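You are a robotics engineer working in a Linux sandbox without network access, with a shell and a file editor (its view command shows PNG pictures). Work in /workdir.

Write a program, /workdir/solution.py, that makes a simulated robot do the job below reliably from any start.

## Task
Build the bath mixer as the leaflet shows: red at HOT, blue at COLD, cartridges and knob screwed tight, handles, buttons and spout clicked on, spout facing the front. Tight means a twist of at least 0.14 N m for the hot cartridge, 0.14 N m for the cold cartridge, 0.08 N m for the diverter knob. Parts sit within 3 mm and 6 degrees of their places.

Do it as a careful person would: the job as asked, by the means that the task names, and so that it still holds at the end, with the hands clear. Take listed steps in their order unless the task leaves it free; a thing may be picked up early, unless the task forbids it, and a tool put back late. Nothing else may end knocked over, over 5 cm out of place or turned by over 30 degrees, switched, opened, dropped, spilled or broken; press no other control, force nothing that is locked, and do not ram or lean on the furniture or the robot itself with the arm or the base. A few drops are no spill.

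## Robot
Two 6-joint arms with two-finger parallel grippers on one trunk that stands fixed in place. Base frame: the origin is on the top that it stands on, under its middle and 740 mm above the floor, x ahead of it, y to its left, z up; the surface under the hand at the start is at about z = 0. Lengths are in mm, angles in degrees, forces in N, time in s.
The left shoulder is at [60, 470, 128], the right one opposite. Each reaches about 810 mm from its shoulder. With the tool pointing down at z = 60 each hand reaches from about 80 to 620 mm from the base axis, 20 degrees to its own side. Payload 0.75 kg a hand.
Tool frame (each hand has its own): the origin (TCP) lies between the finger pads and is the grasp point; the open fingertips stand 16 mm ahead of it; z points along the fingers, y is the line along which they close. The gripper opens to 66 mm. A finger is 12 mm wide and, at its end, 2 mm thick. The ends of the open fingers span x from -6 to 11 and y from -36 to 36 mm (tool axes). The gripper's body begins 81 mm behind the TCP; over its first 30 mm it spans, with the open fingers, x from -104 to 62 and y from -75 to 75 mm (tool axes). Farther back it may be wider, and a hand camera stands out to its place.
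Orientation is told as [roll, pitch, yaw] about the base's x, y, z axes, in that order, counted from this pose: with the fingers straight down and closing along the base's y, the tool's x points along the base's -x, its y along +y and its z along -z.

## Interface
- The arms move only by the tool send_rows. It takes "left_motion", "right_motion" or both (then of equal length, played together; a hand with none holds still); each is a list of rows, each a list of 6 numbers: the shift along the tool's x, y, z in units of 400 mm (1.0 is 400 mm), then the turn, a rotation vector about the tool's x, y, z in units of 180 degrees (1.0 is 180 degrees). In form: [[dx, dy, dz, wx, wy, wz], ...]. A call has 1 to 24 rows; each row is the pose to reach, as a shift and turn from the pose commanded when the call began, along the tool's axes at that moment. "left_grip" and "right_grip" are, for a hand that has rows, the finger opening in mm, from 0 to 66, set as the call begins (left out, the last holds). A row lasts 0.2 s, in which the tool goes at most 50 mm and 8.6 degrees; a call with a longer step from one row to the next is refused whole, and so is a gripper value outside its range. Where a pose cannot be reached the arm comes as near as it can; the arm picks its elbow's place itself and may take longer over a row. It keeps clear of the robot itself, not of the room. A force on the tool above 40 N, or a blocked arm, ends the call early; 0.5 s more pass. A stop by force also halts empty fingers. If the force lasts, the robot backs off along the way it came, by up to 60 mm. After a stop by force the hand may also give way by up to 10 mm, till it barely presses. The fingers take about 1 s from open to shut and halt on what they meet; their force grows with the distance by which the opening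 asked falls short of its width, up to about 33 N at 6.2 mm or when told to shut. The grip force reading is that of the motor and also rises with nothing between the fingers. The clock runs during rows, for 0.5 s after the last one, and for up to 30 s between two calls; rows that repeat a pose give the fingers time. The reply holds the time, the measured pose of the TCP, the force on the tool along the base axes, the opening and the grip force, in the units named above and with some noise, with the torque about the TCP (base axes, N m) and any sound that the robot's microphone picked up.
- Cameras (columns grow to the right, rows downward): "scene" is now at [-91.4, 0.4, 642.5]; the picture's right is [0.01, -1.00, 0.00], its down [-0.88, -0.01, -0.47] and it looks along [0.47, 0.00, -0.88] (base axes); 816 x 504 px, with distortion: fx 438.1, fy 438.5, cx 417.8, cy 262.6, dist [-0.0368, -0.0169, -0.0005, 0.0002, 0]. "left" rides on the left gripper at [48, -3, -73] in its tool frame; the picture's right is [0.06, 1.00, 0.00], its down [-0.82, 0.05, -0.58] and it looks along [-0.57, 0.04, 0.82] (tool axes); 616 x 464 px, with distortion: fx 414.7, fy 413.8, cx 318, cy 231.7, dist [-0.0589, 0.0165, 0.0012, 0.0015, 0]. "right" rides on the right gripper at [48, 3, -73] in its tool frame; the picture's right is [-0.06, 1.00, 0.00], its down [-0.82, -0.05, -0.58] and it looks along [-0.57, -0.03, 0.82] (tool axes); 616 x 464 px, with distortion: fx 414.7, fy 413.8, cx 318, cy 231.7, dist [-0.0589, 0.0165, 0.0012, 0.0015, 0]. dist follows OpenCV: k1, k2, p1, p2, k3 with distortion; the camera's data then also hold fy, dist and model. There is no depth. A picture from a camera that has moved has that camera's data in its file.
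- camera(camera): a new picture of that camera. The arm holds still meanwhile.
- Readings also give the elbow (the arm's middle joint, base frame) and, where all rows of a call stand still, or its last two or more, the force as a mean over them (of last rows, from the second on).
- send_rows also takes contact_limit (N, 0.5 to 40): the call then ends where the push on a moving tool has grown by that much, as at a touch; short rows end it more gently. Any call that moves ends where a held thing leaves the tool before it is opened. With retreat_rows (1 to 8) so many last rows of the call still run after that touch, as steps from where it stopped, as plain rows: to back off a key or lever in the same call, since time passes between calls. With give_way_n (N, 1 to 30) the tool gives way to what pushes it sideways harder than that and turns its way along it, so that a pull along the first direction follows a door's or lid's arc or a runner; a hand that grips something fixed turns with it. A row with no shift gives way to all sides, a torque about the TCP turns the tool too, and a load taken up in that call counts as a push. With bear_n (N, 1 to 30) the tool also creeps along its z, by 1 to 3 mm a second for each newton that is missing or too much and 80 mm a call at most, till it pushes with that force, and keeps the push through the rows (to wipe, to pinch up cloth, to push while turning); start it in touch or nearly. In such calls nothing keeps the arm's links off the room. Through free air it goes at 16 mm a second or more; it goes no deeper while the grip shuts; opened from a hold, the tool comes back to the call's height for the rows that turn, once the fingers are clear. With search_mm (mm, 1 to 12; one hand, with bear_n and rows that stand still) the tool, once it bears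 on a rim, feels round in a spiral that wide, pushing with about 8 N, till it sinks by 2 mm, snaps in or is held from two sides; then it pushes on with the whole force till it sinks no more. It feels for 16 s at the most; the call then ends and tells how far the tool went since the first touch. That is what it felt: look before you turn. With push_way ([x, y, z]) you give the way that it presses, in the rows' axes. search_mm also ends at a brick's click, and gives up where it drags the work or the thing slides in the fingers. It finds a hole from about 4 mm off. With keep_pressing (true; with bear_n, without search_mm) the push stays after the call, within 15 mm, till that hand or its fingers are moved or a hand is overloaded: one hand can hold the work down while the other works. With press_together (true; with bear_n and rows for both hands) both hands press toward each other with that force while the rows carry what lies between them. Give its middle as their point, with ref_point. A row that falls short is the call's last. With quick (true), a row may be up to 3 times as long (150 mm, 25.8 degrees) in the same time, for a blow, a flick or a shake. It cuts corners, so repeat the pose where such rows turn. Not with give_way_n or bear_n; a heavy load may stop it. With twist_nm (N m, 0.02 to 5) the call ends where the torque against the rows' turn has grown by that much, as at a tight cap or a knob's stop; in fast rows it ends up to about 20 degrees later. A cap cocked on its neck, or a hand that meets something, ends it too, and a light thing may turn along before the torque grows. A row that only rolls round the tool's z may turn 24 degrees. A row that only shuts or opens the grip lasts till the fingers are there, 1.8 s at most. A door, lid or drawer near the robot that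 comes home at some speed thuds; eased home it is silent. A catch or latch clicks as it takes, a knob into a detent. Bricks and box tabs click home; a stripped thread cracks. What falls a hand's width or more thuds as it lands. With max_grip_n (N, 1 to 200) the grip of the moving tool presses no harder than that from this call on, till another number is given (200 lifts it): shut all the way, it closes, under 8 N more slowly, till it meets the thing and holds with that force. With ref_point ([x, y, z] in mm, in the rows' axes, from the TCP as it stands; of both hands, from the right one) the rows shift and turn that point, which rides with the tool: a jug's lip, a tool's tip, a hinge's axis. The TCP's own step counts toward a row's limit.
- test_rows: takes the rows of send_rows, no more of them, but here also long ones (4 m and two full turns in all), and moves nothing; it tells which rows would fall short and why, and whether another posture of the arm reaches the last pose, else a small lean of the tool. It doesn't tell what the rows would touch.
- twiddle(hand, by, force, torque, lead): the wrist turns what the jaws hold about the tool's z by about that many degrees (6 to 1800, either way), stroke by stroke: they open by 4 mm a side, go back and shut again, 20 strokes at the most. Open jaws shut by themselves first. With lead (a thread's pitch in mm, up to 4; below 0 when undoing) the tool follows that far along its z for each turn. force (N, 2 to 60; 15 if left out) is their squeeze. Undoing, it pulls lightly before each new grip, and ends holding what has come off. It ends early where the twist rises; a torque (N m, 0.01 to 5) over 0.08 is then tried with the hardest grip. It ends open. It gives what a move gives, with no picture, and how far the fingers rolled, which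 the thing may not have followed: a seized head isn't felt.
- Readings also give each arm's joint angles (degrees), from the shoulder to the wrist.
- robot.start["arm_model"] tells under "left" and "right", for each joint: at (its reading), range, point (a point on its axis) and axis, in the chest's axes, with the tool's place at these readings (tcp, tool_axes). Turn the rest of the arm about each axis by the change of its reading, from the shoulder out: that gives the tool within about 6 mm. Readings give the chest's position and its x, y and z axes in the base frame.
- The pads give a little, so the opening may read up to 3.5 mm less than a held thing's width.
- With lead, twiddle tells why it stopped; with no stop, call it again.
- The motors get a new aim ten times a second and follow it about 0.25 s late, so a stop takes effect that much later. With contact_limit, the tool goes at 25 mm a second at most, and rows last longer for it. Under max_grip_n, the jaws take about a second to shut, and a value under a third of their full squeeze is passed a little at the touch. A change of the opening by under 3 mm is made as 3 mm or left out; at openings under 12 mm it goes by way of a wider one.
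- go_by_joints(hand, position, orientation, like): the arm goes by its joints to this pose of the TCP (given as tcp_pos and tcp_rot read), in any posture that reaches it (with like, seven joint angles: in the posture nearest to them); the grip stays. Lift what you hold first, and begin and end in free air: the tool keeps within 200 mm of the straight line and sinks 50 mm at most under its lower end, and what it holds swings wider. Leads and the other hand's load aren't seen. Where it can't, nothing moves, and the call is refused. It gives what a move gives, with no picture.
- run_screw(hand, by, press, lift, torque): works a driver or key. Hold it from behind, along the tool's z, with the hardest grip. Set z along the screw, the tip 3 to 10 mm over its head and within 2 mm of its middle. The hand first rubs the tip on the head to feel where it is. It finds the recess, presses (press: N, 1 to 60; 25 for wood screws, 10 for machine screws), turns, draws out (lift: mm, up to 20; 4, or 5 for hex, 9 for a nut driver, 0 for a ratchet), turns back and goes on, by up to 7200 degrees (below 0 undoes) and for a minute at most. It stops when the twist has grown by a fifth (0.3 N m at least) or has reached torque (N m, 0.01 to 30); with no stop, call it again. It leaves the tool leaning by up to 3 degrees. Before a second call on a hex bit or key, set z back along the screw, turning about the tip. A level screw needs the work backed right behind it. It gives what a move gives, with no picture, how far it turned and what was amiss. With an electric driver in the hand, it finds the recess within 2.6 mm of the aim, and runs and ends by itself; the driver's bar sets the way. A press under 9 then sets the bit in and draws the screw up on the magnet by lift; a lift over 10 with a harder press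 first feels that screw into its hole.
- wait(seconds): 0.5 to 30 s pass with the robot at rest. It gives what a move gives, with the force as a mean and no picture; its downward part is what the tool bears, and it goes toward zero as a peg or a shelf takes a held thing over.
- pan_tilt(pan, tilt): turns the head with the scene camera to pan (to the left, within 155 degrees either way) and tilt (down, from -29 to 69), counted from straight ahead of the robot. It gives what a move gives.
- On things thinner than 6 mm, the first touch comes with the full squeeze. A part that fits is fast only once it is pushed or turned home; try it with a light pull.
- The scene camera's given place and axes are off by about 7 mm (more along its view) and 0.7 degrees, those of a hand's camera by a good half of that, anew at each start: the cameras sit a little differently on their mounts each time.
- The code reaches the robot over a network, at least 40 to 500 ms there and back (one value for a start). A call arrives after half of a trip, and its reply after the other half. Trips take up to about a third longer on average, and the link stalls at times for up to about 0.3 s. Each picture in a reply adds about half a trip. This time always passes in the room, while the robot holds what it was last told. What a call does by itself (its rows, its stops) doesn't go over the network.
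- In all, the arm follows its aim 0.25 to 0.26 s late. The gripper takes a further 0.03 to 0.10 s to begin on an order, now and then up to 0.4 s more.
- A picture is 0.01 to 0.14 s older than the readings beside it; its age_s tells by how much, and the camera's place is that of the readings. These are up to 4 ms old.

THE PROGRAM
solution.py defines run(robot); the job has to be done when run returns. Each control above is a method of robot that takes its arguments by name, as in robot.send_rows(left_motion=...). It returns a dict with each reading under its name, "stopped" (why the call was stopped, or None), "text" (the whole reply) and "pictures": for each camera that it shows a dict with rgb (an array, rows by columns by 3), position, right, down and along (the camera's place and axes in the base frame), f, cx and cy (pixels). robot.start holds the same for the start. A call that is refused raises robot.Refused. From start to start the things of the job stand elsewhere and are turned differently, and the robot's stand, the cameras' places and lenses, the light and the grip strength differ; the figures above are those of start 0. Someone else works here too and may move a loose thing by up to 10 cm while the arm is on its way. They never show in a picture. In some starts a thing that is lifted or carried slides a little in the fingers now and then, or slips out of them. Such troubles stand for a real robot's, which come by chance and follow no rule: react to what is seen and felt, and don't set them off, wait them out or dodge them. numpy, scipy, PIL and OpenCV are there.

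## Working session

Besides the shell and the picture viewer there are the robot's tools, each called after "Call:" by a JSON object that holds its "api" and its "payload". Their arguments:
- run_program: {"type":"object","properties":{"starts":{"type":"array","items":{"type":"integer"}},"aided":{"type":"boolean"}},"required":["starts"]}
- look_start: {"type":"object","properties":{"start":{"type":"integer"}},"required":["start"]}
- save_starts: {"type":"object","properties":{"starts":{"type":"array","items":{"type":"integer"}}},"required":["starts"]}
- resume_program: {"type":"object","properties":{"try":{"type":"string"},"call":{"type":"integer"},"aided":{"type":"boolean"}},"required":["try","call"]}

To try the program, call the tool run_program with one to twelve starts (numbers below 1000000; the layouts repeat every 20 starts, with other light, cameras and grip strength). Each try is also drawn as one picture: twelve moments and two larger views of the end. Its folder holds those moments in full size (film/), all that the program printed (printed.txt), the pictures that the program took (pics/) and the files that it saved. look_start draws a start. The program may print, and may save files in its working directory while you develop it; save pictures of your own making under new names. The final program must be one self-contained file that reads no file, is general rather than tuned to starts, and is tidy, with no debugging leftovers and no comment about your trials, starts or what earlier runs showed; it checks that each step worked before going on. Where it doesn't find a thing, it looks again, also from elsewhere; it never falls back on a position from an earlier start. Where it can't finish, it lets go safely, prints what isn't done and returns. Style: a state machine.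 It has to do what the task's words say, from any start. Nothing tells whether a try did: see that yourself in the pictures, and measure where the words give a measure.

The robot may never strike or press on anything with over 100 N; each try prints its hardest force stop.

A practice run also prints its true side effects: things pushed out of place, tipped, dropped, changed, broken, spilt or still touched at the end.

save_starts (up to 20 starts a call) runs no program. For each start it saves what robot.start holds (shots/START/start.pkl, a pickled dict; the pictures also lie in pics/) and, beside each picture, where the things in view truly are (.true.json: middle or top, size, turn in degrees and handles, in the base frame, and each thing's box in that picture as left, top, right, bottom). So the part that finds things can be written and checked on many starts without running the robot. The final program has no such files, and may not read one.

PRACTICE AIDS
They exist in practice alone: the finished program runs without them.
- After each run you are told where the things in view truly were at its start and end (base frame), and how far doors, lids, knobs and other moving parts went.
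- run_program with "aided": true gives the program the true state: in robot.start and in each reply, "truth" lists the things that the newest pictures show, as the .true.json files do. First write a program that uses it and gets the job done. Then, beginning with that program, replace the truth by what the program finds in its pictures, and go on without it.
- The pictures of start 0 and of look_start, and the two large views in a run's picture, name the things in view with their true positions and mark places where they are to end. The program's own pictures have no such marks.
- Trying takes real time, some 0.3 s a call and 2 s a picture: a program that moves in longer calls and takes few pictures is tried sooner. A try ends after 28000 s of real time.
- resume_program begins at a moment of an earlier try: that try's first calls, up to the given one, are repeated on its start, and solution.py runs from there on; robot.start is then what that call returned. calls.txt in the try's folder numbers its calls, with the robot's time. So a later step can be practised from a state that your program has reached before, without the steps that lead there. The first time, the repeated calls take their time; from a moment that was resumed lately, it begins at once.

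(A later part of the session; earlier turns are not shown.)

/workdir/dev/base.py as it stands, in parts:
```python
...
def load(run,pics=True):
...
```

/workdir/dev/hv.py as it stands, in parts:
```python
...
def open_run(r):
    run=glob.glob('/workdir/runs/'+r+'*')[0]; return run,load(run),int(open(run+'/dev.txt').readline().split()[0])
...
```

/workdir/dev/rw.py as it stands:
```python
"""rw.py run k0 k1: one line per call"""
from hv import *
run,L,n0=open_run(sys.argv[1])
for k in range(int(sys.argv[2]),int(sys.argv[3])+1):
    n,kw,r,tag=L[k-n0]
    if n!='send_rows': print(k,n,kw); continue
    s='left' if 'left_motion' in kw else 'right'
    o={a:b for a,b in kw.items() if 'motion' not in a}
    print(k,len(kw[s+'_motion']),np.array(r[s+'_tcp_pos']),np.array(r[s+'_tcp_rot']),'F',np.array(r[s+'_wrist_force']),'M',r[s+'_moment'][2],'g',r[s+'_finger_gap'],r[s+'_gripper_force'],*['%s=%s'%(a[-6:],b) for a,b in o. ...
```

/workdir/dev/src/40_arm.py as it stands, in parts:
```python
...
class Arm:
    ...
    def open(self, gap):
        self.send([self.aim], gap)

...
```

View /workdir/pics/a.png

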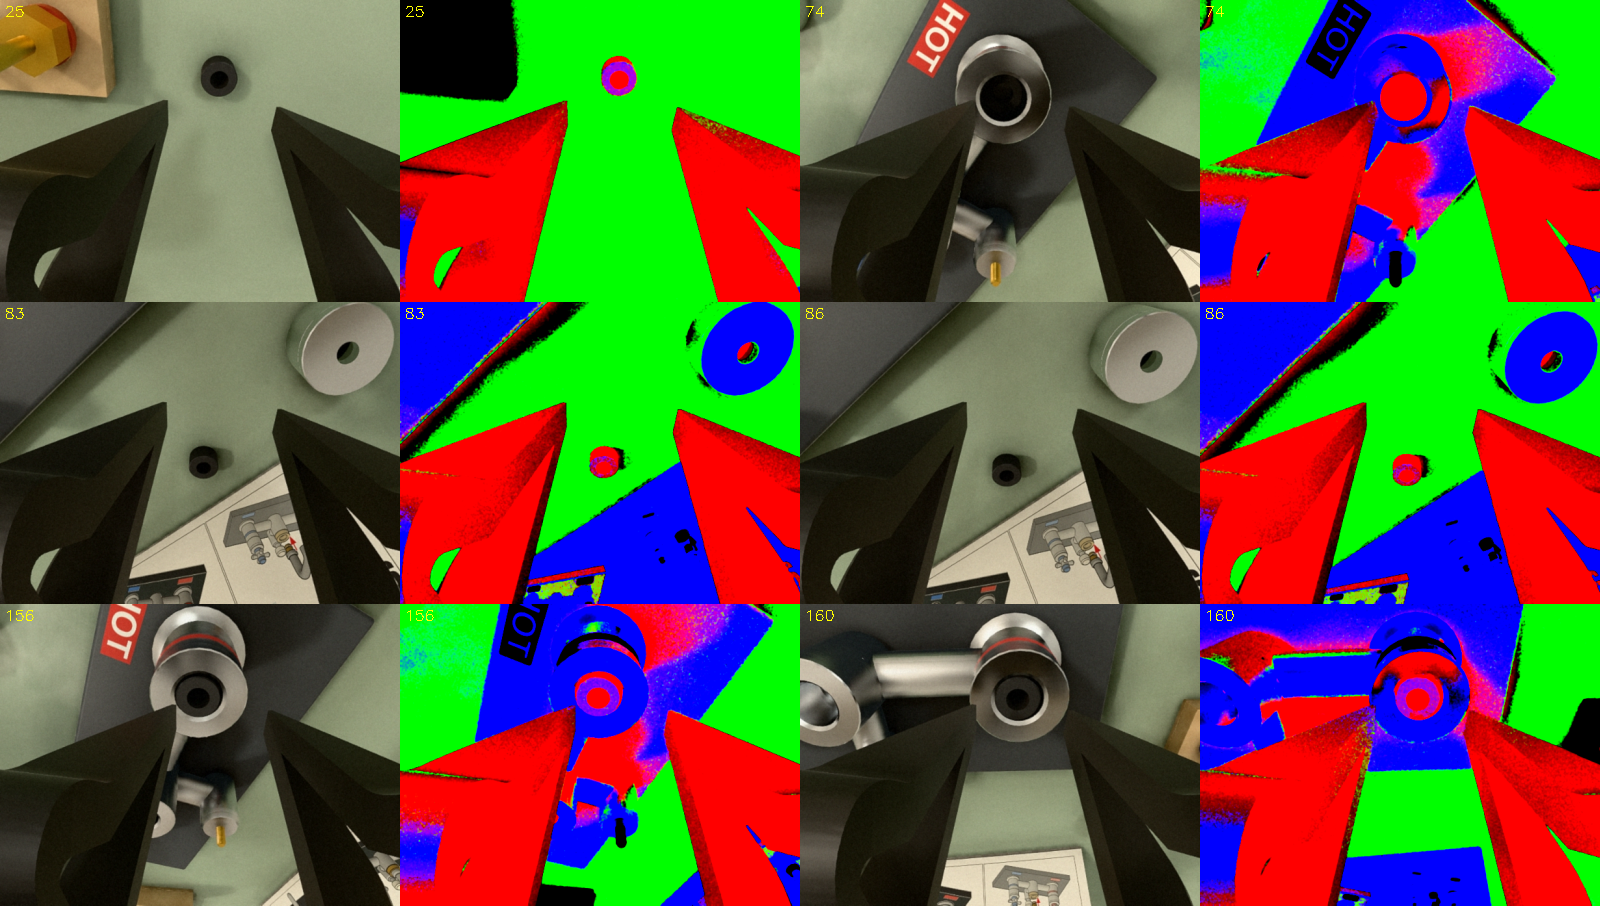

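```bash
cd /workdir/runs/035_start65; grep -n "hot button: mounted" dev.txt; awk '/hot button: mounted/{f=1} f' dev.txt | cut -c1-200 | head -90
```

```text
385:578 PRINT hot button: mounted
578 PRINT hot button: mounted
578 -- CHOOSE cold button t 919.9
578 plan left None 8.0 [369.5 345.1 11.0] [190.0 20.0 0.0] [-22.0 7.0 120.0 -3.0 52.0 -7.0] [-73.0 31.0 84.0 -3.0 64.0 2.0] lean 0.00
578 -- APPROACH cold button t 919.9
583 seen [-1.5 -1.5 -1.5] -0.01 0.84 0.84 -1.00
583 plan left None 10.7 [368.0 343.6 9.5] [190.0 20.0 0.0] [-22.0 8.0 120.0 -3.0 52.0 -7.0] [-73.0 31.0 84.0 -3.0 64.0 2.0] lean 0.00
583 -- GRASP cold button t 930.8
585 seen [-0.1 -0.2 0.6] -0.01 0.88 0.88 -1.00
588 at grasp [-0.2 0.7 -0.4]
590 grip 19.2 32.8
592 held [0.1 0.1 -0.0] [-0.0 0.3 -0.0] 0.93 0.88 0.93 -1.00 19.2
592 -- CARRY cold button t 942.9
595 -- SET_DOWN cold button t 952.1
596 held [-0.0 -0.0 -0.0] [0.0 -0.1 -0.0] 0.68 0.68 0.68 -1.00 19.2
601 lined up [-0.0 -0.5 3.7]
602 lowered [-0.6 0.8 1.3] 0.00 6.2
603 lowered [-0.6 0.7 1.3] 0.00 9.7
604 lowered [-0.5 0.7 1.3] 4.5 10.7
605 lowered [-0.5 0.6 1.3] 9.0 14.7
608 -- CHOOSE cold button t 966.7
608 plan right cold button 1.66 [189.4 20.6 0.0] [306.1 -31.2 130.0] [74.0 36.0 75.0 -0.0 70.0 0.0] [60.0 30.0 60.0 -0.0 92.0 -14.0] lean 0.00
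608 -- APPROACH cold button t 966.7
616 seen [-1.5 2.7 0.2] -0.00 0.94 0.94 -1.00
616 plan right cold button 1.67 [187.9 23.3 0.2] [306.1 -31.2 130.0] [74.0 37.0 74.0 -0.0 71.0 0.0] [60.0 30.0 60.0 -0.0 92.0 -14.0] lean 0.00
616 -- GRASP cold button t 995.8
618 seen [-0.7 -0.1 0.4] -0.00 0.90 0.90 -1.00
622 at grasp [0.5 -0.4 1.4]
624 grip 0.00 19.5
627 PRINT cold button: no grip: the hand was 2 mm off, the jaws 0 mm apart
627 -- CHOOSE cold button t 1013.8
627 plan right cold button 1.67 [187.2 23.2 0.6] [306.1 -31.2 130.0] [75.0 37.0 74.0 -0.0 71.0 1.0] [60.0 30.0 60.0 -0.0 92.0 -14.0] lean 0.00
627 -- APPROACH cold button t 1013.8
630 seen [26.4 13.6 3.0] 0.00 0.00 0.00 0.00
630 table [319.3 58.7 -0.0] blo85(399,-165) blo73(372,421) col89(308,-294) spo48(483,-156,T93) MISSING button
630 PRINT cold button: the part is not as it was seen
630 -- SEARCH cold button t 1020.5
635 head [319.0 58.3 11.7] -0.32 0.58 853
635 table [319.3 58.7 -0.0] blo85(399,-165) blo73(372,421) col89(308,-294) spo48(483,-156,T93) but90(165,-42) MISSING
635 -- CHOOSE cold button t 1032.5
635 plan right cold button 1.68 [165.2 -41.7 -0.0] [306.1 -31.2 130.0] [75.0 25.0 95.0 -0.0 62.0 1.0] [60.0 30.0 60.0 -0.0 92.0 -14.0] lean 0.00
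635 -- APPROACH cold button t 1032.5
639 seen [0.6 0.3 -4.9] 0.01 0.73 0.73 -1.00
639 plan right cold button 1.67 [165.8 -41.4 -5.0] [306.1 -31.2 130.0] [75.0 25.0 96.0 -0.0 61.0 1.0] [60.0 30.0 60.0 -0.0 92.0 -14.0] lean 0.00
639 -- GRASP cold button t 1049.8
641 seen [-0.5 -0.1 0.2] -0.02 0.75 0.75 -1.00
643 at grasp [0.1 0.1 0.8]
645 grip 19.2 32.8
647 held [-0.2 0.0 0.2] [0.1 0.1 0.0] 0.70 0.70 0.70 -1.00 19.2
647 -- CARRY cold button t 1061.2
650 -- INSERT cold button t 1067.6
651 held [-0.2 -0.0 -0.5] [0.0 0.2 0.0] 0.62 0.62 0.62 -1.00 19.2
651 body [-0.8 -0.8 -0.7] -0.01 0.61 355
653 lined up [-0.5 0.2 7.3]
654 lowered [-0.6 -0.3 9.3] 0.00 3.7
655 lowered [-1.0 -0.5 4.6] 0.00 3.8
656 lowered [-0.8 -0.1 1.1] 0.00 4.3
657 lowered [-0.6 -0.0 0.1] 0.00 4.2
658 held [1.3 -0.0 -2.2] [0.1 2.5 -0.0] 0.63 0.33 0.63 -1.00 19.2
658 body [0.1 0.3 -0.9] 0.06 0.62 335
658 inserted [-0.9 -0.6 2.4] 
658 -- PRESS cold button t 1075.7
659 press 8 [-1.6 -1.4 -0.2] [-5.7 -9.2 0.1] 19.2 
660 press 12 [-1.7 -1.4 -0.2] [-2.1 -3.4 9.1] 19.2 
661 press 16 [-1.7 -1.4 -0.4] [1.9 3.1 14.4] 19.2 
662 press 20 [-1.8 -1.5 -0.4] [-1.8 -2.4 12.5] 19.2 
663 press 24 [-1.8 -1.5 -0.4] [6.8 12.3 22.8] 19.2 
664 press 28 [-1.8 -1.5 -0.3] [0.7 2.2 18.7] 19.2 
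665 press 32 [-1.8 -1.9 -1.6] [9.0 16.2 27.8] 19.2 
666 press 36 [-2.0 -2.1 -2.9] [7.2 13.9 29.4] 19.2 
667 press 40 [-2.1 -2.1 -2.9] [3.1 6.3 28.1] 19.2 
668 -- RELEASE cold button t 1089.3
671 -- CHECK cold button t 1093.1
672 body [0.0 -0.2 -0.5] 0.01 0.63 566
672 check [-1.6 -1.5 1.4] -0.01 0.61 0.61 -1.00 False
672 PRINT cold button: the part is not pressed home
672 -- PUSH cold button t 1093.1
678 lined up [0.3 -0.4 7.7]
679 lowered [1.0 -1.3 5.4] 0.00 6.8
680 lowered [1.0 -1.2 5.4] 0.00 9.1
681 lowered [0.9 -1.3 5.4] 4.5 3.6
682 lowered [0.9 -1.2 5.4] 9.0 12.6
683 press 8 [1.0 -1.3 13.5] [6.3 10.4 14.0] 6.5 
684 press 12 [0.7 -1.4 13.5] [-1.6 -1.7 11.7] 6.2 
685 press 16 [0.7 -1.5 13.5] [7.0 10.4 20.4] 6.2 
686 press 20 [0.6 -1.5 13.5] [5.4 7.7 19.0] 6.2 
687 press 24 [0.5 -1.5 13.5] [-1.0 -1.7 15.4] 6.2 
688 press 28 [0.5 -1.6 13.5] [8.6 13.6 27.7] 6.2 
689 press 32 [0.7 -1.3 13.8] [-1.2 -0.2 20.8] 5.9 
690 press 36 [0.6 -1.3 13.8] [3.5 4.3 26.6] 5.9 
691 -- RELEASE cold button t 1118.8
```

```bash
cd /workdir/dev; python3 hv.py 035_start65 616,618,630,639,641,647,658,672 1.3 150,40,470,340 4; python3 rw.py 035_start65 618 627
```

```text
618 camera {'camera': 'right'}
619 2 [196.9  11.9  44.2] [-0.3  1.8 73.9] F [ -4.  -13.1  -0.5] M 0.03 g 41.0 0.1 
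620 2 [195.3  15.   46.8] [-0.4  1.2 74.3] F [ 0.2  1.8 -4.5] M -0.02 g 41.0 0.0 
621 3 [194.5  12.   29. ] [-0.5  1.8 74.1] F [0.3 3.  4.7] M 0.01 g 41.0 0.0 
622 2 [195.6  12.7  26.7] [-0.2  1.8 74.2] F [ -3.5 -13.5   0.9] M 0.01 g 41.0 0.0 
623 1 [196.3  13.7  26. ] [-0.4  1.5 73.9] F [ -4.6 -14.4  -0.4] M -0.01 g 0.0 19.7 grip_n=200 t_grip=0.0 
624 3 [196.3  13.7  26. ] [-0.4  1.5 73.9] F [ -3.2 -15.    0.2] M -0.06 g 0.0 19.5 
625 2 [196.2  13.4  25.2] [-0.4  1.4 73.9] F [2.  7.5 2.3] M -0.02 g 0.0 19.8 
626 1 [196.3  13.5  25.2] [-0.4  1.4 73.9] F [1.5 1.7 0.4] M 0.0 g 35.1 0.0 t_grip=35.0 
627 3 [197.1  12.7  45.7] [-0.6  1.2 73.9] F [-0.2  1.8 -7.1] M -0.01 g 35.1 0.0 
```

View /workdir/pics/a.png

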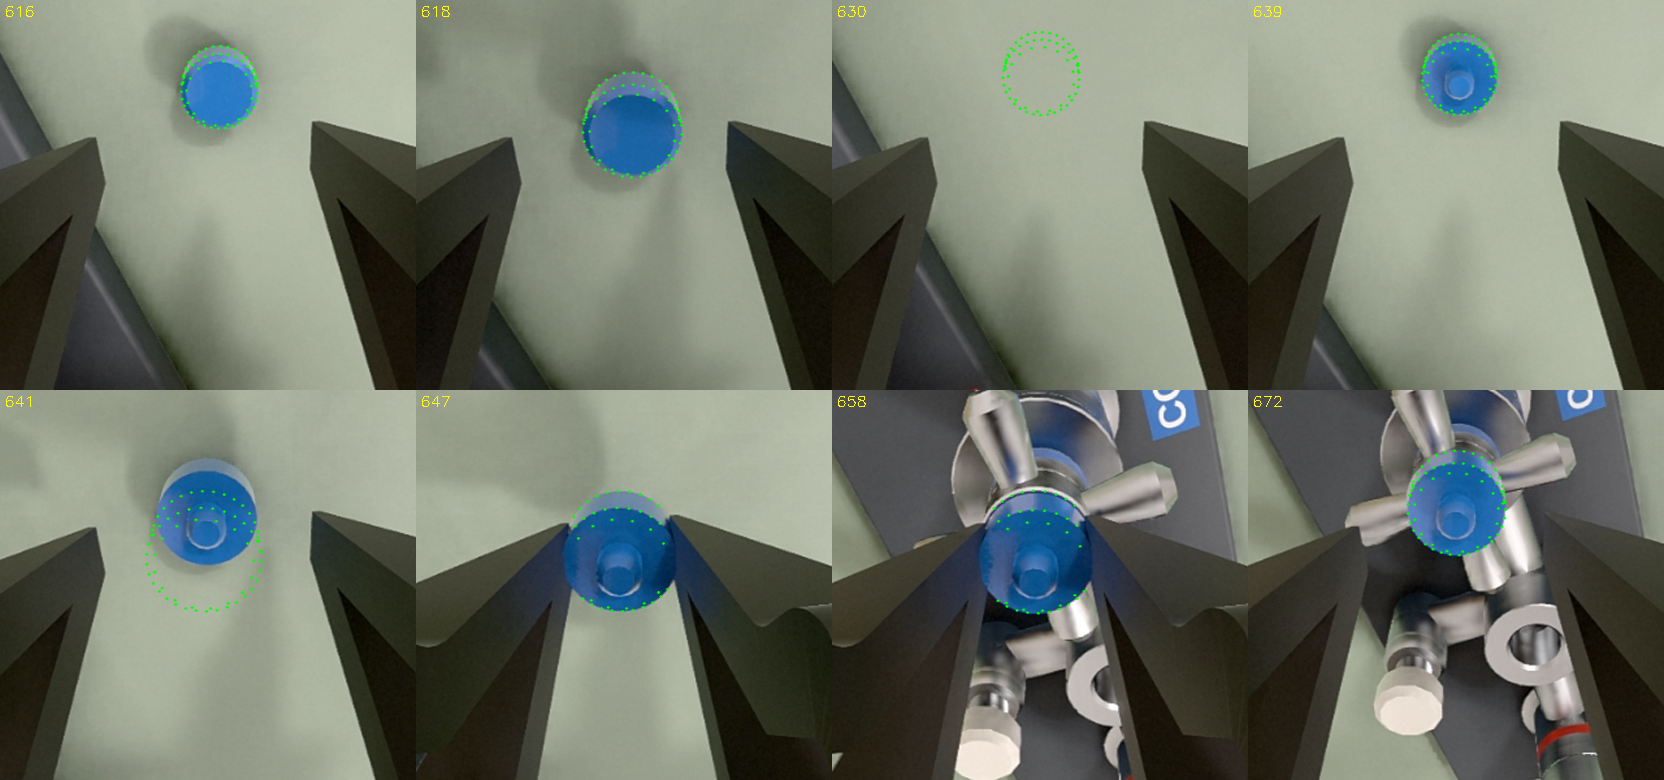

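```bash
cd /workdir/runs; for d in 028_* 032_* 035_*; do grep -H -B2 "slipped out" $d/dev.txt | grep -v '^--$' | cut -c1-150; done; awk '/collar: mounted/{f=1} f' 035_start67/dev.txt | cut -c1-170 | head -40
```

```text
028_start42/dev.txt-658 -- CARRY collar t 1019.6
028_start42/dev.txt-659 reply t 1022.0 [1.4 -0.1 1.9] 0.00 stopped in row 5 (right hand): the held thing left the tool; the commanded pose is now the 
028_start42/dev.txt:660 PRINT collar: the part slipped out of the hand
032_start49/dev.txt-377 -- CARRY diverter knob t 687.5
032_start49/dev.txt-379 reply t 695.8 [-5.8 -7.0 -2.9] 0.00 stopped in row 24 (right hand): the held thing left the tool; the commanded pose is now th
032_start49/dev.txt:380 PRINT diverter knob: the part slipped out of the hand
035_start62/dev.txt-408 -- CARRY cold shroud t 667.5
035_start62/dev.txt-409 reply t 669.9 [-1.8 -4.1 -1.5] 0.00 stopped in row 5 (right hand): the held thing left the tool; the commanded pose is now the
035_start62/dev.txt:410 PRINT cold shroud: the part slipped out of the hand
035_start62/dev.txt-785 at grasp [-0.4 -0.2 0.6]
035_start62/dev.txt-787 grip 37.4 30.3
035_start62/dev.txt:789 PRINT collar: the part slipped out of the hand
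035_start67/dev.txt-230 tighten 6.5 0.19 0.27 23.2 
035_start67/dev.txt-231 tighten 9.1 0.24 0.27 23.2 
035_start67/dev.txt:233 PRINT hot cartridge: the part slipped out of the hand
035_start67/dev.txt-740 -- CARRY collar t 1273.8
035_start67/dev.txt-741 reply t 1276.8 [-2.3 -6.1 -2.0] 0.00 stopped in row 5 (right hand): the held thing left the tool; the commanded pose is now th
035_start67/dev.txt:742 PRINT collar: the part slipped out of the hand
035_start67/dev.txt-789 -- CARRY spout t 1368.7
035_start67/dev.txt-790 reply t 1371.5 [0.5 -0.3 0.4] 0.00 stopped in row 5 (right hand): the held thing left the tool; the commanded pose is now the 
035_start67/dev.txt:791 PRINT spout: the part slipped out of the hand
776 PRINT collar: mounted
776 -- CHOOSE spout t 1346.3
776 plan right spout into its block 5.6 [520.5 -423.8 14.9] [487.2 -387.3 5.5] [-19.0 20.0 119.0 73.0 46.0 -125.0] [21.0 49.0 57.0 -26.0 111.0 -39.0] lean 45.0
776 -- APPROACH spout t 1346.3
781 seen [0.8 -1.4 1.8] -0.98 0.76 0.59 0.00
781 plan right spout into its block 6.3 [521.3 -425.1 16.7] [487.2 -387.3 5.5] [-19.0 20.0 120.0 74.0 45.0 -125.0] [21.0 49.0 56.0 -26.0 112.0 -39.0] lean 45.0
781 -- GRASP spout t 1355.6
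783 seen [-0.4 -1.5 1.0] -0.55 0.67 0.33 0.00
785 at grasp [0.5 -0.6 0.0]
787 grip 21.2 33.4
789 held [-0.9 0.3 -0.2] [-0.0 -0.5 -0.1] 0.31 0.23 0.11 0.00 21.2
789 -- CARRY spout t 1368.7
790 reply t 1371.5 [0.5 -0.3 0.4] 0.00 stopped in row 5 (right hand): the held thing left the tool; the commanded pose is now the measured one
791 PRINT spout: the part slipped out of the hand
791 -- SEARCH spout t 1372.8
795 head [363.1 -89.6 -7.9] 0.08 0.59 954
795 table [363.0 -89.8 0.0] blo85(452,-365) blo64(399,204) spo33(538,-394,T92) MISSING
795 -- CHOOSE spout t 1379.9
795 PRINT spout: no hand can take the part
795 -- SEARCH spout t 1379.9
797 head [363.1 -89.6 -7.8] 0.06 0.59 954
797 table [363.0 -89.8 0.0] blo85(452,-365) blo64(399,204) MISSING spout
799 head [360.1 -93.1 -6.7] 0.17 0.60 950
799 table [363.0 -89.8 0.0] blo85(452,-365) blo64(399,204) MISSING spout
801 head [368.2 -87.9 -9.0] 0.14 0.58 953
801 table [363.0 -89.8 0.0] blo85(452,-365) blo64(399,204) MISSING spout
803 head [364.9 -90.2 -8.8] 0.21 0.59 950
803 table [363.0 -89.8 0.0] blo85(452,-365) blo64(399,204) MISSING spout
805 head [358.4 -98.8 -4.6] 0.31 0.62 573
805 table [363.0 -89.8 0.0] blo85(452,-365) blo64(399,204) MISSING spout
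807 head [373.4 -88.0 -7.8] -0.42 0.60 963
807 table [363.0 -89.8 0.0] blo85(452,-365) blo64(399,204) MISSING spout
809 head [361.4 -89.0 -7.6] -0.08 0.61 957
809 table [363.0 -89.8 0.0] blo85(452,-365) blo64(399,204) MISSING spout
809 -- SCOUT spout t 1379.9
812 table [363.0 -89.8 0.0] blo85(452,-365) blo64(399,204) MISSING spout
814 table [363.0 -89.8 0.0] blo85(452,-365) blo64(399,204) MISSING spout
816 table [363.0 -89.8 0.0] blo85(452,-365) blo64(399,204) MISSING spout
818 table [363.0 -89.8 0.0] blo85(452,-365) blo64(399,204) MISSING spout
820 table [363.0 -89.8 0.0] blo85(452,-365) blo64(399,204) MISSING spout
```

View /workdir/runs/035_start67/film.png

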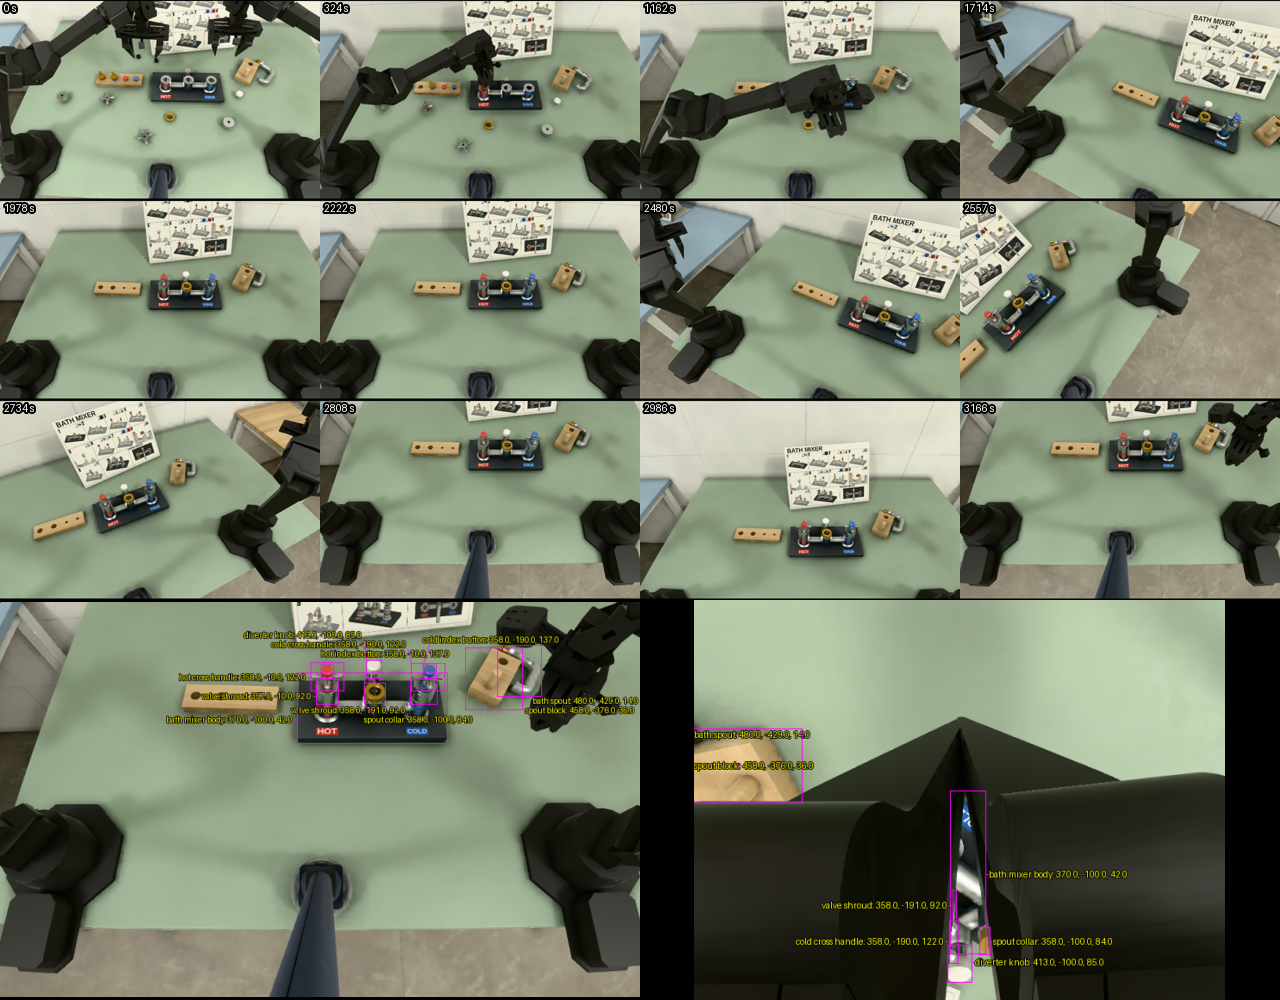

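```bash
cd /workdir/dev; sed -n '/^21[0-9] -- TIGHTEN/,/hot cartridge: mounted/p;' ../runs/035_start67/dev.txt | cut -c1-130 | tail -48; python3 rw.py 035_start67 229 234; echo; grep -B7 -A8 "not as it was" ../runs/035_start66/dev.txt | cut -c1-180
```

```text
229 1 [356.2  -7.6 112.9] [ -1.7  -0.4 -59.5] F [-4.2  6.4 -0.2] M 0.15 g 23.2 20.9 
230 1 [356.4  -7.6 112.9] [ -1.6  -0.5 -64.2] F [-4.4  5.8 -0.5] M 0.19 g 23.2 21.0 
231 1 [356.4  -7.7 113. ] [ -1.6  -0.6 -66.8] F [-7.2 10.7 -1.7] M 0.24 g 23.2 21.1 
232 1 [357.8 -11.1 117.4] [ -1.3  -2.  -70.7] F [ 12.8 -19.5   8.7] M -0.01 g 6.7 28.7 stopped in row 1 (left hand): the held thing left the tool; 
233 3 [357.7 -11.1 117.4] [ -1.4  -1.8 -70.7] F [-12.6  19.6  -3.4] M 0.0 g 6.7 27.3 
234 2 [357.8 -11.  117.5] [ -1.4  -1.8 -70.7] F [-2.5  5.  -3. ] M 0.02 g 6.7 27.9 

580 check [-0.6 0.3 1.8] -0.33 0.76 0.76 -0.26 True
580 PRINT cold handle: mounted
580 -- CHOOSE hot button t 1017.3
580 plan left hot button 11.0 [339.3 148.8 11.0] [307.1 -9.6 130.0] [-49.0 21.0 99.0 0.0 59.0 -2.0] [-62.0 40.0 42.0 -0.0 96.0 4.0] lean 2.00
580 -- APPROACH hot button t 1017.3
587 seen [1.0 0.2 -0.1] -0.15 0.92 0.00 1.00
587 table [319.7 -99.6 -0.0] blo66(343,179) blo46(392,-350) col92(178,-213) but83(339,149) spo38(433,-357) but89(340,149) MISSING
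587 PRINT hot button: the part is not as it was seen
587 -- CHOOSE hot button t 1040.6
587 plan left hot button 11.5 [340.3 149.0 10.8] [307.1 -9.6 130.0] [-49.0 21.0 99.0 0.0 59.0 -2.0] [-62.0 40.0 42.0 -0.0 96.0 4.0] lean 2.00
587 -- APPROACH hot button t 1040.6
590 seen [0.2 0.2 -0.4] -0.02 0.88 0.00 1.00
590 table [319.7 -99.6 -0.0] blo66(343,179) blo46(392,-350) col92(178,-213) but83(339,149) spo38(433,-357) MISSING button
590 PRINT hot button: the part is not as it was seen
590 -- SEARCH hot button t 1046.7
594 head [319.1 -99.3 8.1] 0.18 0.52 811
594 table [319.7 -99.6 -0.0] blo66(343,179) blo46(392,-350) col92(178,-213) but83(339,149) spo38(433,-357) but80(336,104) MISSING
594 -- CHOOSE hot button t 1055.9
594 plan left hot button 11.0 [339.3 148.8 11.0] [307.1 -9.6 130.0] [-49.0 21.0 99.0 0.0 59.0 -2.0] [-62.0 40.0 42.0 -0.0 96.0 4.0] lean 2.00
594 -- APPROACH hot button t 1055.9
598 seen [0.8 0.0 -0.6] -0.02 0.88 0.88 1.00
598 plan left hot button 12.0 [340.1 148.9 10.5] [307.1 -9.6 130.0] [-49.0 21.0 99.0 0.0 59.0 -2.0] [-62.0 40.0 42.0 -0.0 96.0 4.0] lean 2.00
```

```bash
cd /workdir/dev; grep -B6 -A3 "no grip" ../runs/035_start69/dev.txt | cut -c1-180; echo; grep -h "stopped" ../runs/035_start74/dev.txt | cut -c1-200; python3 - <<'EOF'
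from hv import *
for r in ('035_start74','035_start65'):
    run,L,n0=open_run(r)
    print(r,[(k+n0,e[2]['stopped'][:70]) for k,e in enumerate(L) if e[2].get('stopped') and '40' in e[2]['text'].split('stopped')[1][:120]])
EOF
grep -B4 -A6 "not under" ../runs/035_start74/dev.txt ../runs/035_start62/dev.txt -h | cut -c1-180
```

```text
309 seen [1.3 -0.4 -0.8] 0.03 0.80 0.80 0.00
309 plan left hot shroud 9.2 [507.8 28.3 -0.7] [363.3 33.5 79.0] [-44.0 53.0 43.0 -4.0 70.0 2.0] [-54.0 26.0 77.0 -6.0 63.0 12.0] lean 12.0
309 -- GRASP hot shroud t 526.1
311 seen [-1.3 1.3 0.5] -0.02 0.86 0.86 0.00
320 at grasp [1.8 1.7 4.5]
320 grip 61.9 0.10
323 PRINT hot shroud: no grip: the hand was 5 mm off, the jaws 62 mm apart
323 -- CHOOSE hot shroud t 544.0
323 plan left hot shroud 9.0 [506.5 29.6 -0.2] [363.3 33.5 79.0] [-44.0 53.0 44.0 -4.0 69.0 2.0] [-54.0 26.0 77.0 -6.0 63.0 12.0] lean 12.0
323 -- APPROACH hot shroud t 544.0

035_start74 [(515, 'stopped in row 1 (left hand): the force on the tool passed its limit a')]
035_start65 [(668, 'stopped in row 2 (right hand): the force on the tool passed its limit '), (691, 'stopped in row 3 (right hand): the force on the tool passed its limit ')]
293 seen [0.6 -0.2 -1.9] -0.02 0.86 0.86 0.00
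293 plan right cold shroud 0.71 [236.2 -164.2 -2.0] [358.3 -138.5 79.0] [62.0 13.0 115.0 -5.0 54.0 -3.0] [50.0 21.0 84.0 -5.0 76.0 -15.0] lean 0.00
293 -- GRASP cold shroud t 506.2
295 seen [1.2 -1.5 -3.1] -0.00 0.03 0.00 0.00
295 PRINT cold shroud: the part is not under the hand
295 -- APPROACH cold shroud t 509.7
298 seen [3.0 22.6 2.0] 0.02 0.05 0.01 0.00
298 table [370.3 -48.4 0.0] blo85(382,257) blo57(490,-285) kno89(172,-386) col87(191,-75) but83(354,187) but73(370,229) han59(215,157) han51(238,338) spo40(532,-279) shr81(235,-113
298 PRINT cold shroud: the part is not as it was seen
298 -- CHOOSE cold shroud t 512.0
298 plan right cold shroud 1.08 [234.9 -112.5 -0.4] [358.3 -138.5 79.0] [66.0 19.0 104.0 -5.0 57.0 -29.0] [50.0 21.0 84.0 -5.0 76.0 -25.0] lean 0.00
--
861 plan right spout 5.7 [404.0 -324.8 4.6] [366.3 -41.1 68.5] [23.0 7.0 115.0 -0.0 57.0 -126.0] [55.0 33.0 61.0 1.0 86.0 -122.0] lean 0.00
861 -- GRASP spout t 1387.3
863 seen [1.0 -1.1 1.5] -0.28 0.49 0.49 0.00
863 seen [0.9 -1.1 1.5] -3.6 0.42 0.30 0.00
863 PRINT spout: the part is not under the hand
863 -- APPROACH spout t 1389.7
866 seen [-2.5 1.8 0.4] 0.07 0.59 0.59 0.00
866 seen [0.0 -0.2 1.8] -0.22 0.68 0.54 0.00
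866 plan right spout 5.7 [404.0 -325.0 6.4] [366.3 -41.1 68.5] [23.0 7.0 115.0 -0.0 58.0 -126.0] [55.0 33.0 61.0 1.0 86.0 -122.0] lean 0.00
866 -- GRASP spout t 1392.5
868 seen [2.5 -1.7 -0.2] -0.10 0.47 0.47 0.00
```

```bash
cd /workdir/dev; python3 rw.py 035_start69 311 321 | cut -c1-110;  python3 rw.py 035_start74 505 518 | cut -c1-150; grep -E '^(50[0-9]|51[0-9]) ' ../runs/035_start74/dev.txt | cut -c1-140; grep -h "at grasp" ../runs/035_*/dev.txt | python3 -c "
import sys,numpy as np
M=np.array([[float(x) for x in l.split('[')[1].strip('] \n').split()] for l in sys.stdin]); s=np.hypot(M[:,0],M[:,1]); print(len(M),np.percentile(s,[50,90,97,100]),np.percentile(abs(M[:,2]),[50,90,97,100]))"
```

```text
311 camera {'camera': 'left'}
312 2 [495.9  38.6  64. ] [ -3.5 -13.6 -44.2] F [-0.3  0.8 -4.5] M -0.02 g 61.9 0.1 
313 2 [496.6  36.6  62.6] [ -3.7 -14.1 -44. ] F [ 20.2 -18.2   0.1] M -0.01 g 61.9 0.0 
314 4 [499.2  32.   39.8] [ -3.6 -14.3 -43.9] F [-6.9  6.4  2. ] M -0.06 g 61.9 0.0 
315 2 [499.7  31.2  32.1] [ -3.7 -14.  -44. ] F [-9.3  9.3  1. ] M 0.04 g 61.9 0.1 
316 2 [497.9  34.1  27.9] [ -3.5 -13.2 -44. ] F [ 15.5 -15.1  -3.7] M 0.03 g 61.9 0.1 
317 2 [498.7  33.3  34. ] [ -3.4 -13.8 -44. ] F [ 4.4 -3.2 -4.7] M -0.05 g 61.9 0.1 
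318 2 [500.5  30.4  39.1] [ -3.6 -14.7 -44.1] F [-14.7  14.9  -0.5] M -0.01 g 61.9 0.1 
319 2 [498.8  32.3  30. ] [ -3.6 -13.6 -44.2] F [-0.3 -1.3  2.8] M 0.02 g 61.9 0.0 
320 2 [500.3  34.2  28.2] [ -3.6 -13.7 -43.9] F [ 19.6 -18.6  -1.4] M 0.0 g 61.9 0.1 
321 2 [500.7  34.4  27.9] [ -3.6 -13.7 -43.5] F [-4.7  5.5  1.3] M -0.02 g 61.9 0.0 
505 24 [272.1 388.4 129.4] [-1.1  0.3  3.2] F [0.4 0.7 4.9] M -0.02 g 55.7 0.1 
506 6 [236.6 334.2 106. ] [-0.8  0.  -8.5] F [ 1.4 -0.2  4.4] M 0.03 g 55.7 0.0 
507 1 [236.2 334.  105.9] [-1.1  0.1 -9.1] F [-0.8  1.3  1.5] M 0.01 g 41.8 0.1 t_grip=42.0 
508 camera {'camera': 'left'}
509 test_rows {'left_motion': [[0.007485256023572973, 0.01499398533908689, 0.1922480889067345, -0.0007750864335177222, 0.006092658372053473, 0.0016254
510 test_rows {'left_motion': [[0.006982426687117638, 0.013124032098338461, 0.12812056026244956, -0.0003139466586670667, 0.0063286459946103974, 0.0022
511 4 [241.1 334.2  58.4] [-1.3  0.3 -9.3] F [0.  0.2 5.5] M -0.03 g 41.8 0.1 
512 camera {'camera': 'left'}
513 3 [242.5 334.2  35.6] [-1.1  0.1 -6.3] F [ 1.1 -0.7  5.8] M 0.03 g 41.8 0.1 
514 2 [241.4 335.2  31.1] [-1.   0.4 -5.8] F [0.7 1.3 5.3] M -0.02 g 41.8 0.1 
515 1 [240.9 335.   30.7] [-1.   0.3 -6. ] F [ 2.  -0.8  2.5] M -0.09 g 22.9 32.9 grip_n=200 t_grip=0.0 stopped in row 1 (left hand): the force on the
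516 3 [241.1 334.9  30.9] [-1.1  0.2 -5.9] F [-1.1  0.7  5.2] M 0.04 g 22.9 32.7 
517 2 [243.3 332.9  43.4] [-1.4 -0.3 -5.9] F [ 1.6  0.5 -8.6] M 0.05 g 22.9 33.0 
518 camera {'camera': 'left'}
500 body [0.3 0.1 -1.1] -0.02 0.75 261
500 check [0.9 -0.6 0.8] -10.1 0.92 0.78 0.00 True
500 PRINT diverter knob: mounted
500 -- CHOOSE hot handle t 772.8
502 plan left hot handle 5.8 [237.7 337.5 0.2] [358.0 41.0 110.0] [-36.0 -10.0 143.0 -1.0 47.0 -26.0] [-55.0 36.0 53.0 -1.0 91.0 -12.0] lean
502 -- APPROACH hot handle t 772.8
508 seen [-1.1 1.0 3.2] -0.30 0.69 0.69 0.02
510 plan left hot handle 5.8 [236.6 338.5 3.5] [358.0 41.0 110.0] [-36.0 -11.0 143.0 -1.0 47.0 -26.0] [-55.0 36.0 53.0 -1.0 91.0 -12.0] lean
510 -- GRASP hot handle t 790.3
512 seen [0.2 -0.1 -1.5] 2.81 0.64 0.63 0.09
514 at grasp [-0.4 0.2 -0.1]
516 grip 22.9 32.7
518 held [-0.0 -0.0 0.9] [0.0 1.1 0.9] 0.75 0.64 0.67 0.19 22.9
518 -- CARRY hot handle t 798.4
198 [0.5        0.76741161 1.23837751 2.47588368] [0.4 1.  1.4 4.5]
```

```bash
cd /workdir/dev; python3 -c "
import json
for t in json.load(open('/workdir/shots/1/pics/000_scene.true.json'))['things']:
    if t['name'] in ('bath spout','hot index button','hot cartridge','valve shroud','spout collar','hot cross handle','diverter knob'): print({k:v for k,v in t.items() if k!='box'})
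"; cat base.py | head -60
```

```text
{'name': 'valve shroud', 'centre': [526.0, 240.0, 14.0], 'size': [42.0, 42.0, 28.0], 'yaw': -83.0, 'tilt': 0, 'foot_top_z': [0.0, 28.0]}
{'name': 'valve shroud', 'centre': [213.0, 92.0, 14.0], 'size': [42.0, 42.0, 28.0], 'yaw': -138.0, 'tilt': 0, 'foot_top_z': [0.0, 28.0]}
{'name': 'spout collar', 'centre': [220.0, -194.0, 6.0], 'size': [39.0, 39.0, 11.0], 'yaw': 45.0, 'tilt': 0, 'foot_top_z': [0.0, 11.0]}
{'name': 'hot cartridge', 'centre': [399.0, 348.0, 35.0], 'size': [27.0, 28.0, 58.0], 'yaw': -89.0, 'tilt': 0, 'foot_top_z': [6.0, 64.0]}
{'name': 'hot cross handle', 'centre': [134.0, 287.0, 14.0], 'size': [58.0, 58.0, 27.0], 'yaw': -127.0, 'tilt': 0, 'foot_top_z': [0.0, 27.0]}
{'name': 'hot index button', 'centre': [401.0, 243.0, 20.0], 'size': [21.0, 21.0, 17.0], 'yaw': -89.0, 'tilt': 0, 'foot_top_z': [11.0, 28.0]}
{'name': 'bath spout', 'centre': [400.0, -443.0, 13.0], 'size': [30.0, 114.0, 113.0], 'yaw': 38.0, 'tilt': 93, 'foot_top_z': [-5.0, 32.0]}
{'name': 'diverter knob', 'centre': [105.0, -347.0, 15.0], 'size': [28.0, 28.0, 29.0], 'yaw': -180.0, 'tilt': 0, 'foot_top_z': [0.0, 29.0]}
import numpy as np, pickle, time, cv2
from scipy.spatial.transform import Rotation as Rot
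R0=np.diag([-1.,1,-1])
def rot(rpy): return Rot.from_euler('xyz',rpy,degrees=True).as_matrix()@R0
def rpy_of(R): return Rot.from_matrix(R@R0).as_euler('xyz',degrees=True)
def rv(w): return Rot.from_rotvec(np.asarray(w,float),degrees=True).as_matrix()
def rvec(R): return Rot.from_matrix(R).as_rotvec(degrees=True)
class Log:
    """robot proxy that logs every call"""
    def __init__(s,robot):
        s.r=robot; s.start=robot.start; s.Refused=robot.Refused; s.f=open('log.pkl','wb'); s.tag=None; s.n=0
        s.put('start',{},robot.start)
    def put(s,name,kw,r):
        r=dict(r)
        if r.get('pictures'):
            r['pictures']={c:{**p,'rgb':cv2.imencode('.png',p['rgb'])[1].tobytes()} for c,p in r['pictures'].items()}
        pickle.dump((name,kw,r,s.tag),s.f); s.f.flush()
    def __getattr__(s,name):
        def f(**kw):
            r=getattr(s.r,name)(**kw); s.n+=1; s.put(name,kw,r); return r
        return f
def load(run,pics=True):
    out=[]
    with open(run+'/log.pkl','rb') as f:
        while True:
            try: e=pickle.load(f)
            except EOFError: break
            if pics:
                for p in (e[2].get('pictures') or {}).values(): p['rgb']=cv2.imdecode(np.frombuffer(p['rgb'],np.uint8),1)
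            out.append(e)
    return out
class Simple:
    def __init__(s,robot):
        s.r=Log(robot); st=s.last=robot.start
        s.cmd={h:(np.array(st[h+'_tcp_pos']),R0.copy()) for h in('left','right')}
    def move(s,h,p,R,grip=None,step=30,hold=0,say=True,**extra):
        p0,Ra=s.cmd[h]; Rb=rot(R) if np.ndim(R)==1 else R
        d=Ra.T@(np.array(p)-p0); w=rvec(Ra.T@Rb)
        n=int(max(1,np.linalg.norm(d)/step+1,np.linalg.norm(w)/8+1))
        if n+hold>24:
            s.move(h,(p0+np.array(p))/2,Ra@rv(w/2),grip,step,0,False); return s.move(h,p,Rb,grip,step,hold,say,**extra)
        rows=[[float(v) for v in np.r_[d*(i+1)/n/400,w*(i+1)/n/180]] for i in range(n)]
        rows+=[rows[-1]]*hold
        kw={h+'_motion':rows,**extra}
        if grip is not None: kw[h+'_grip']=grip
        s.r.tag=dict(h=h,p=np.array(p,float),R=Rb)
        r=s.last=s.r.send_rows(**kw)
        s.cmd[h]=(np.array(p,float),Rb)
        if say: print(h[0],np.round(p,1),'err',np.round(np.array(r[h+'_tcp_pos'])-p,1),np.round(rvec(rot(r[h+'_tcp_rot'])@Rb.T),1),'F',r[h+'_wrist_force'],r[h+'_moment'],r['stopped'] or '',r['time_s'])
        return r
class Kin:
    """PoE kinematics from arm_model; q has 6 entries (dummy joint dropped), degrees"""
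    IDX=[0,1,3,4,5,6]
    def __init__(s,start,h):
        m=start['arm_model'][h]; c=np.array(start['chest position']); s.c=c=np.array([0,0,128.])
        s.at=np.array(m['at'])[s.IDX]; s.pt=np.array(m['point'])[s.IDX]+c
        s.ax=np.array(m['axis'])[s.IDX]; s.ax/=np.linalg.norm(s.ax,axis=1)[:,None]
        s.rng=np.array(m['range'])[s.IDX]
        s.p=np.array(m['tcp'])+c; s.R=Rot.from_matrix(np.array(m['tool_axes']).T).as_matrix()
    def fk(s,q,jac=False):
```

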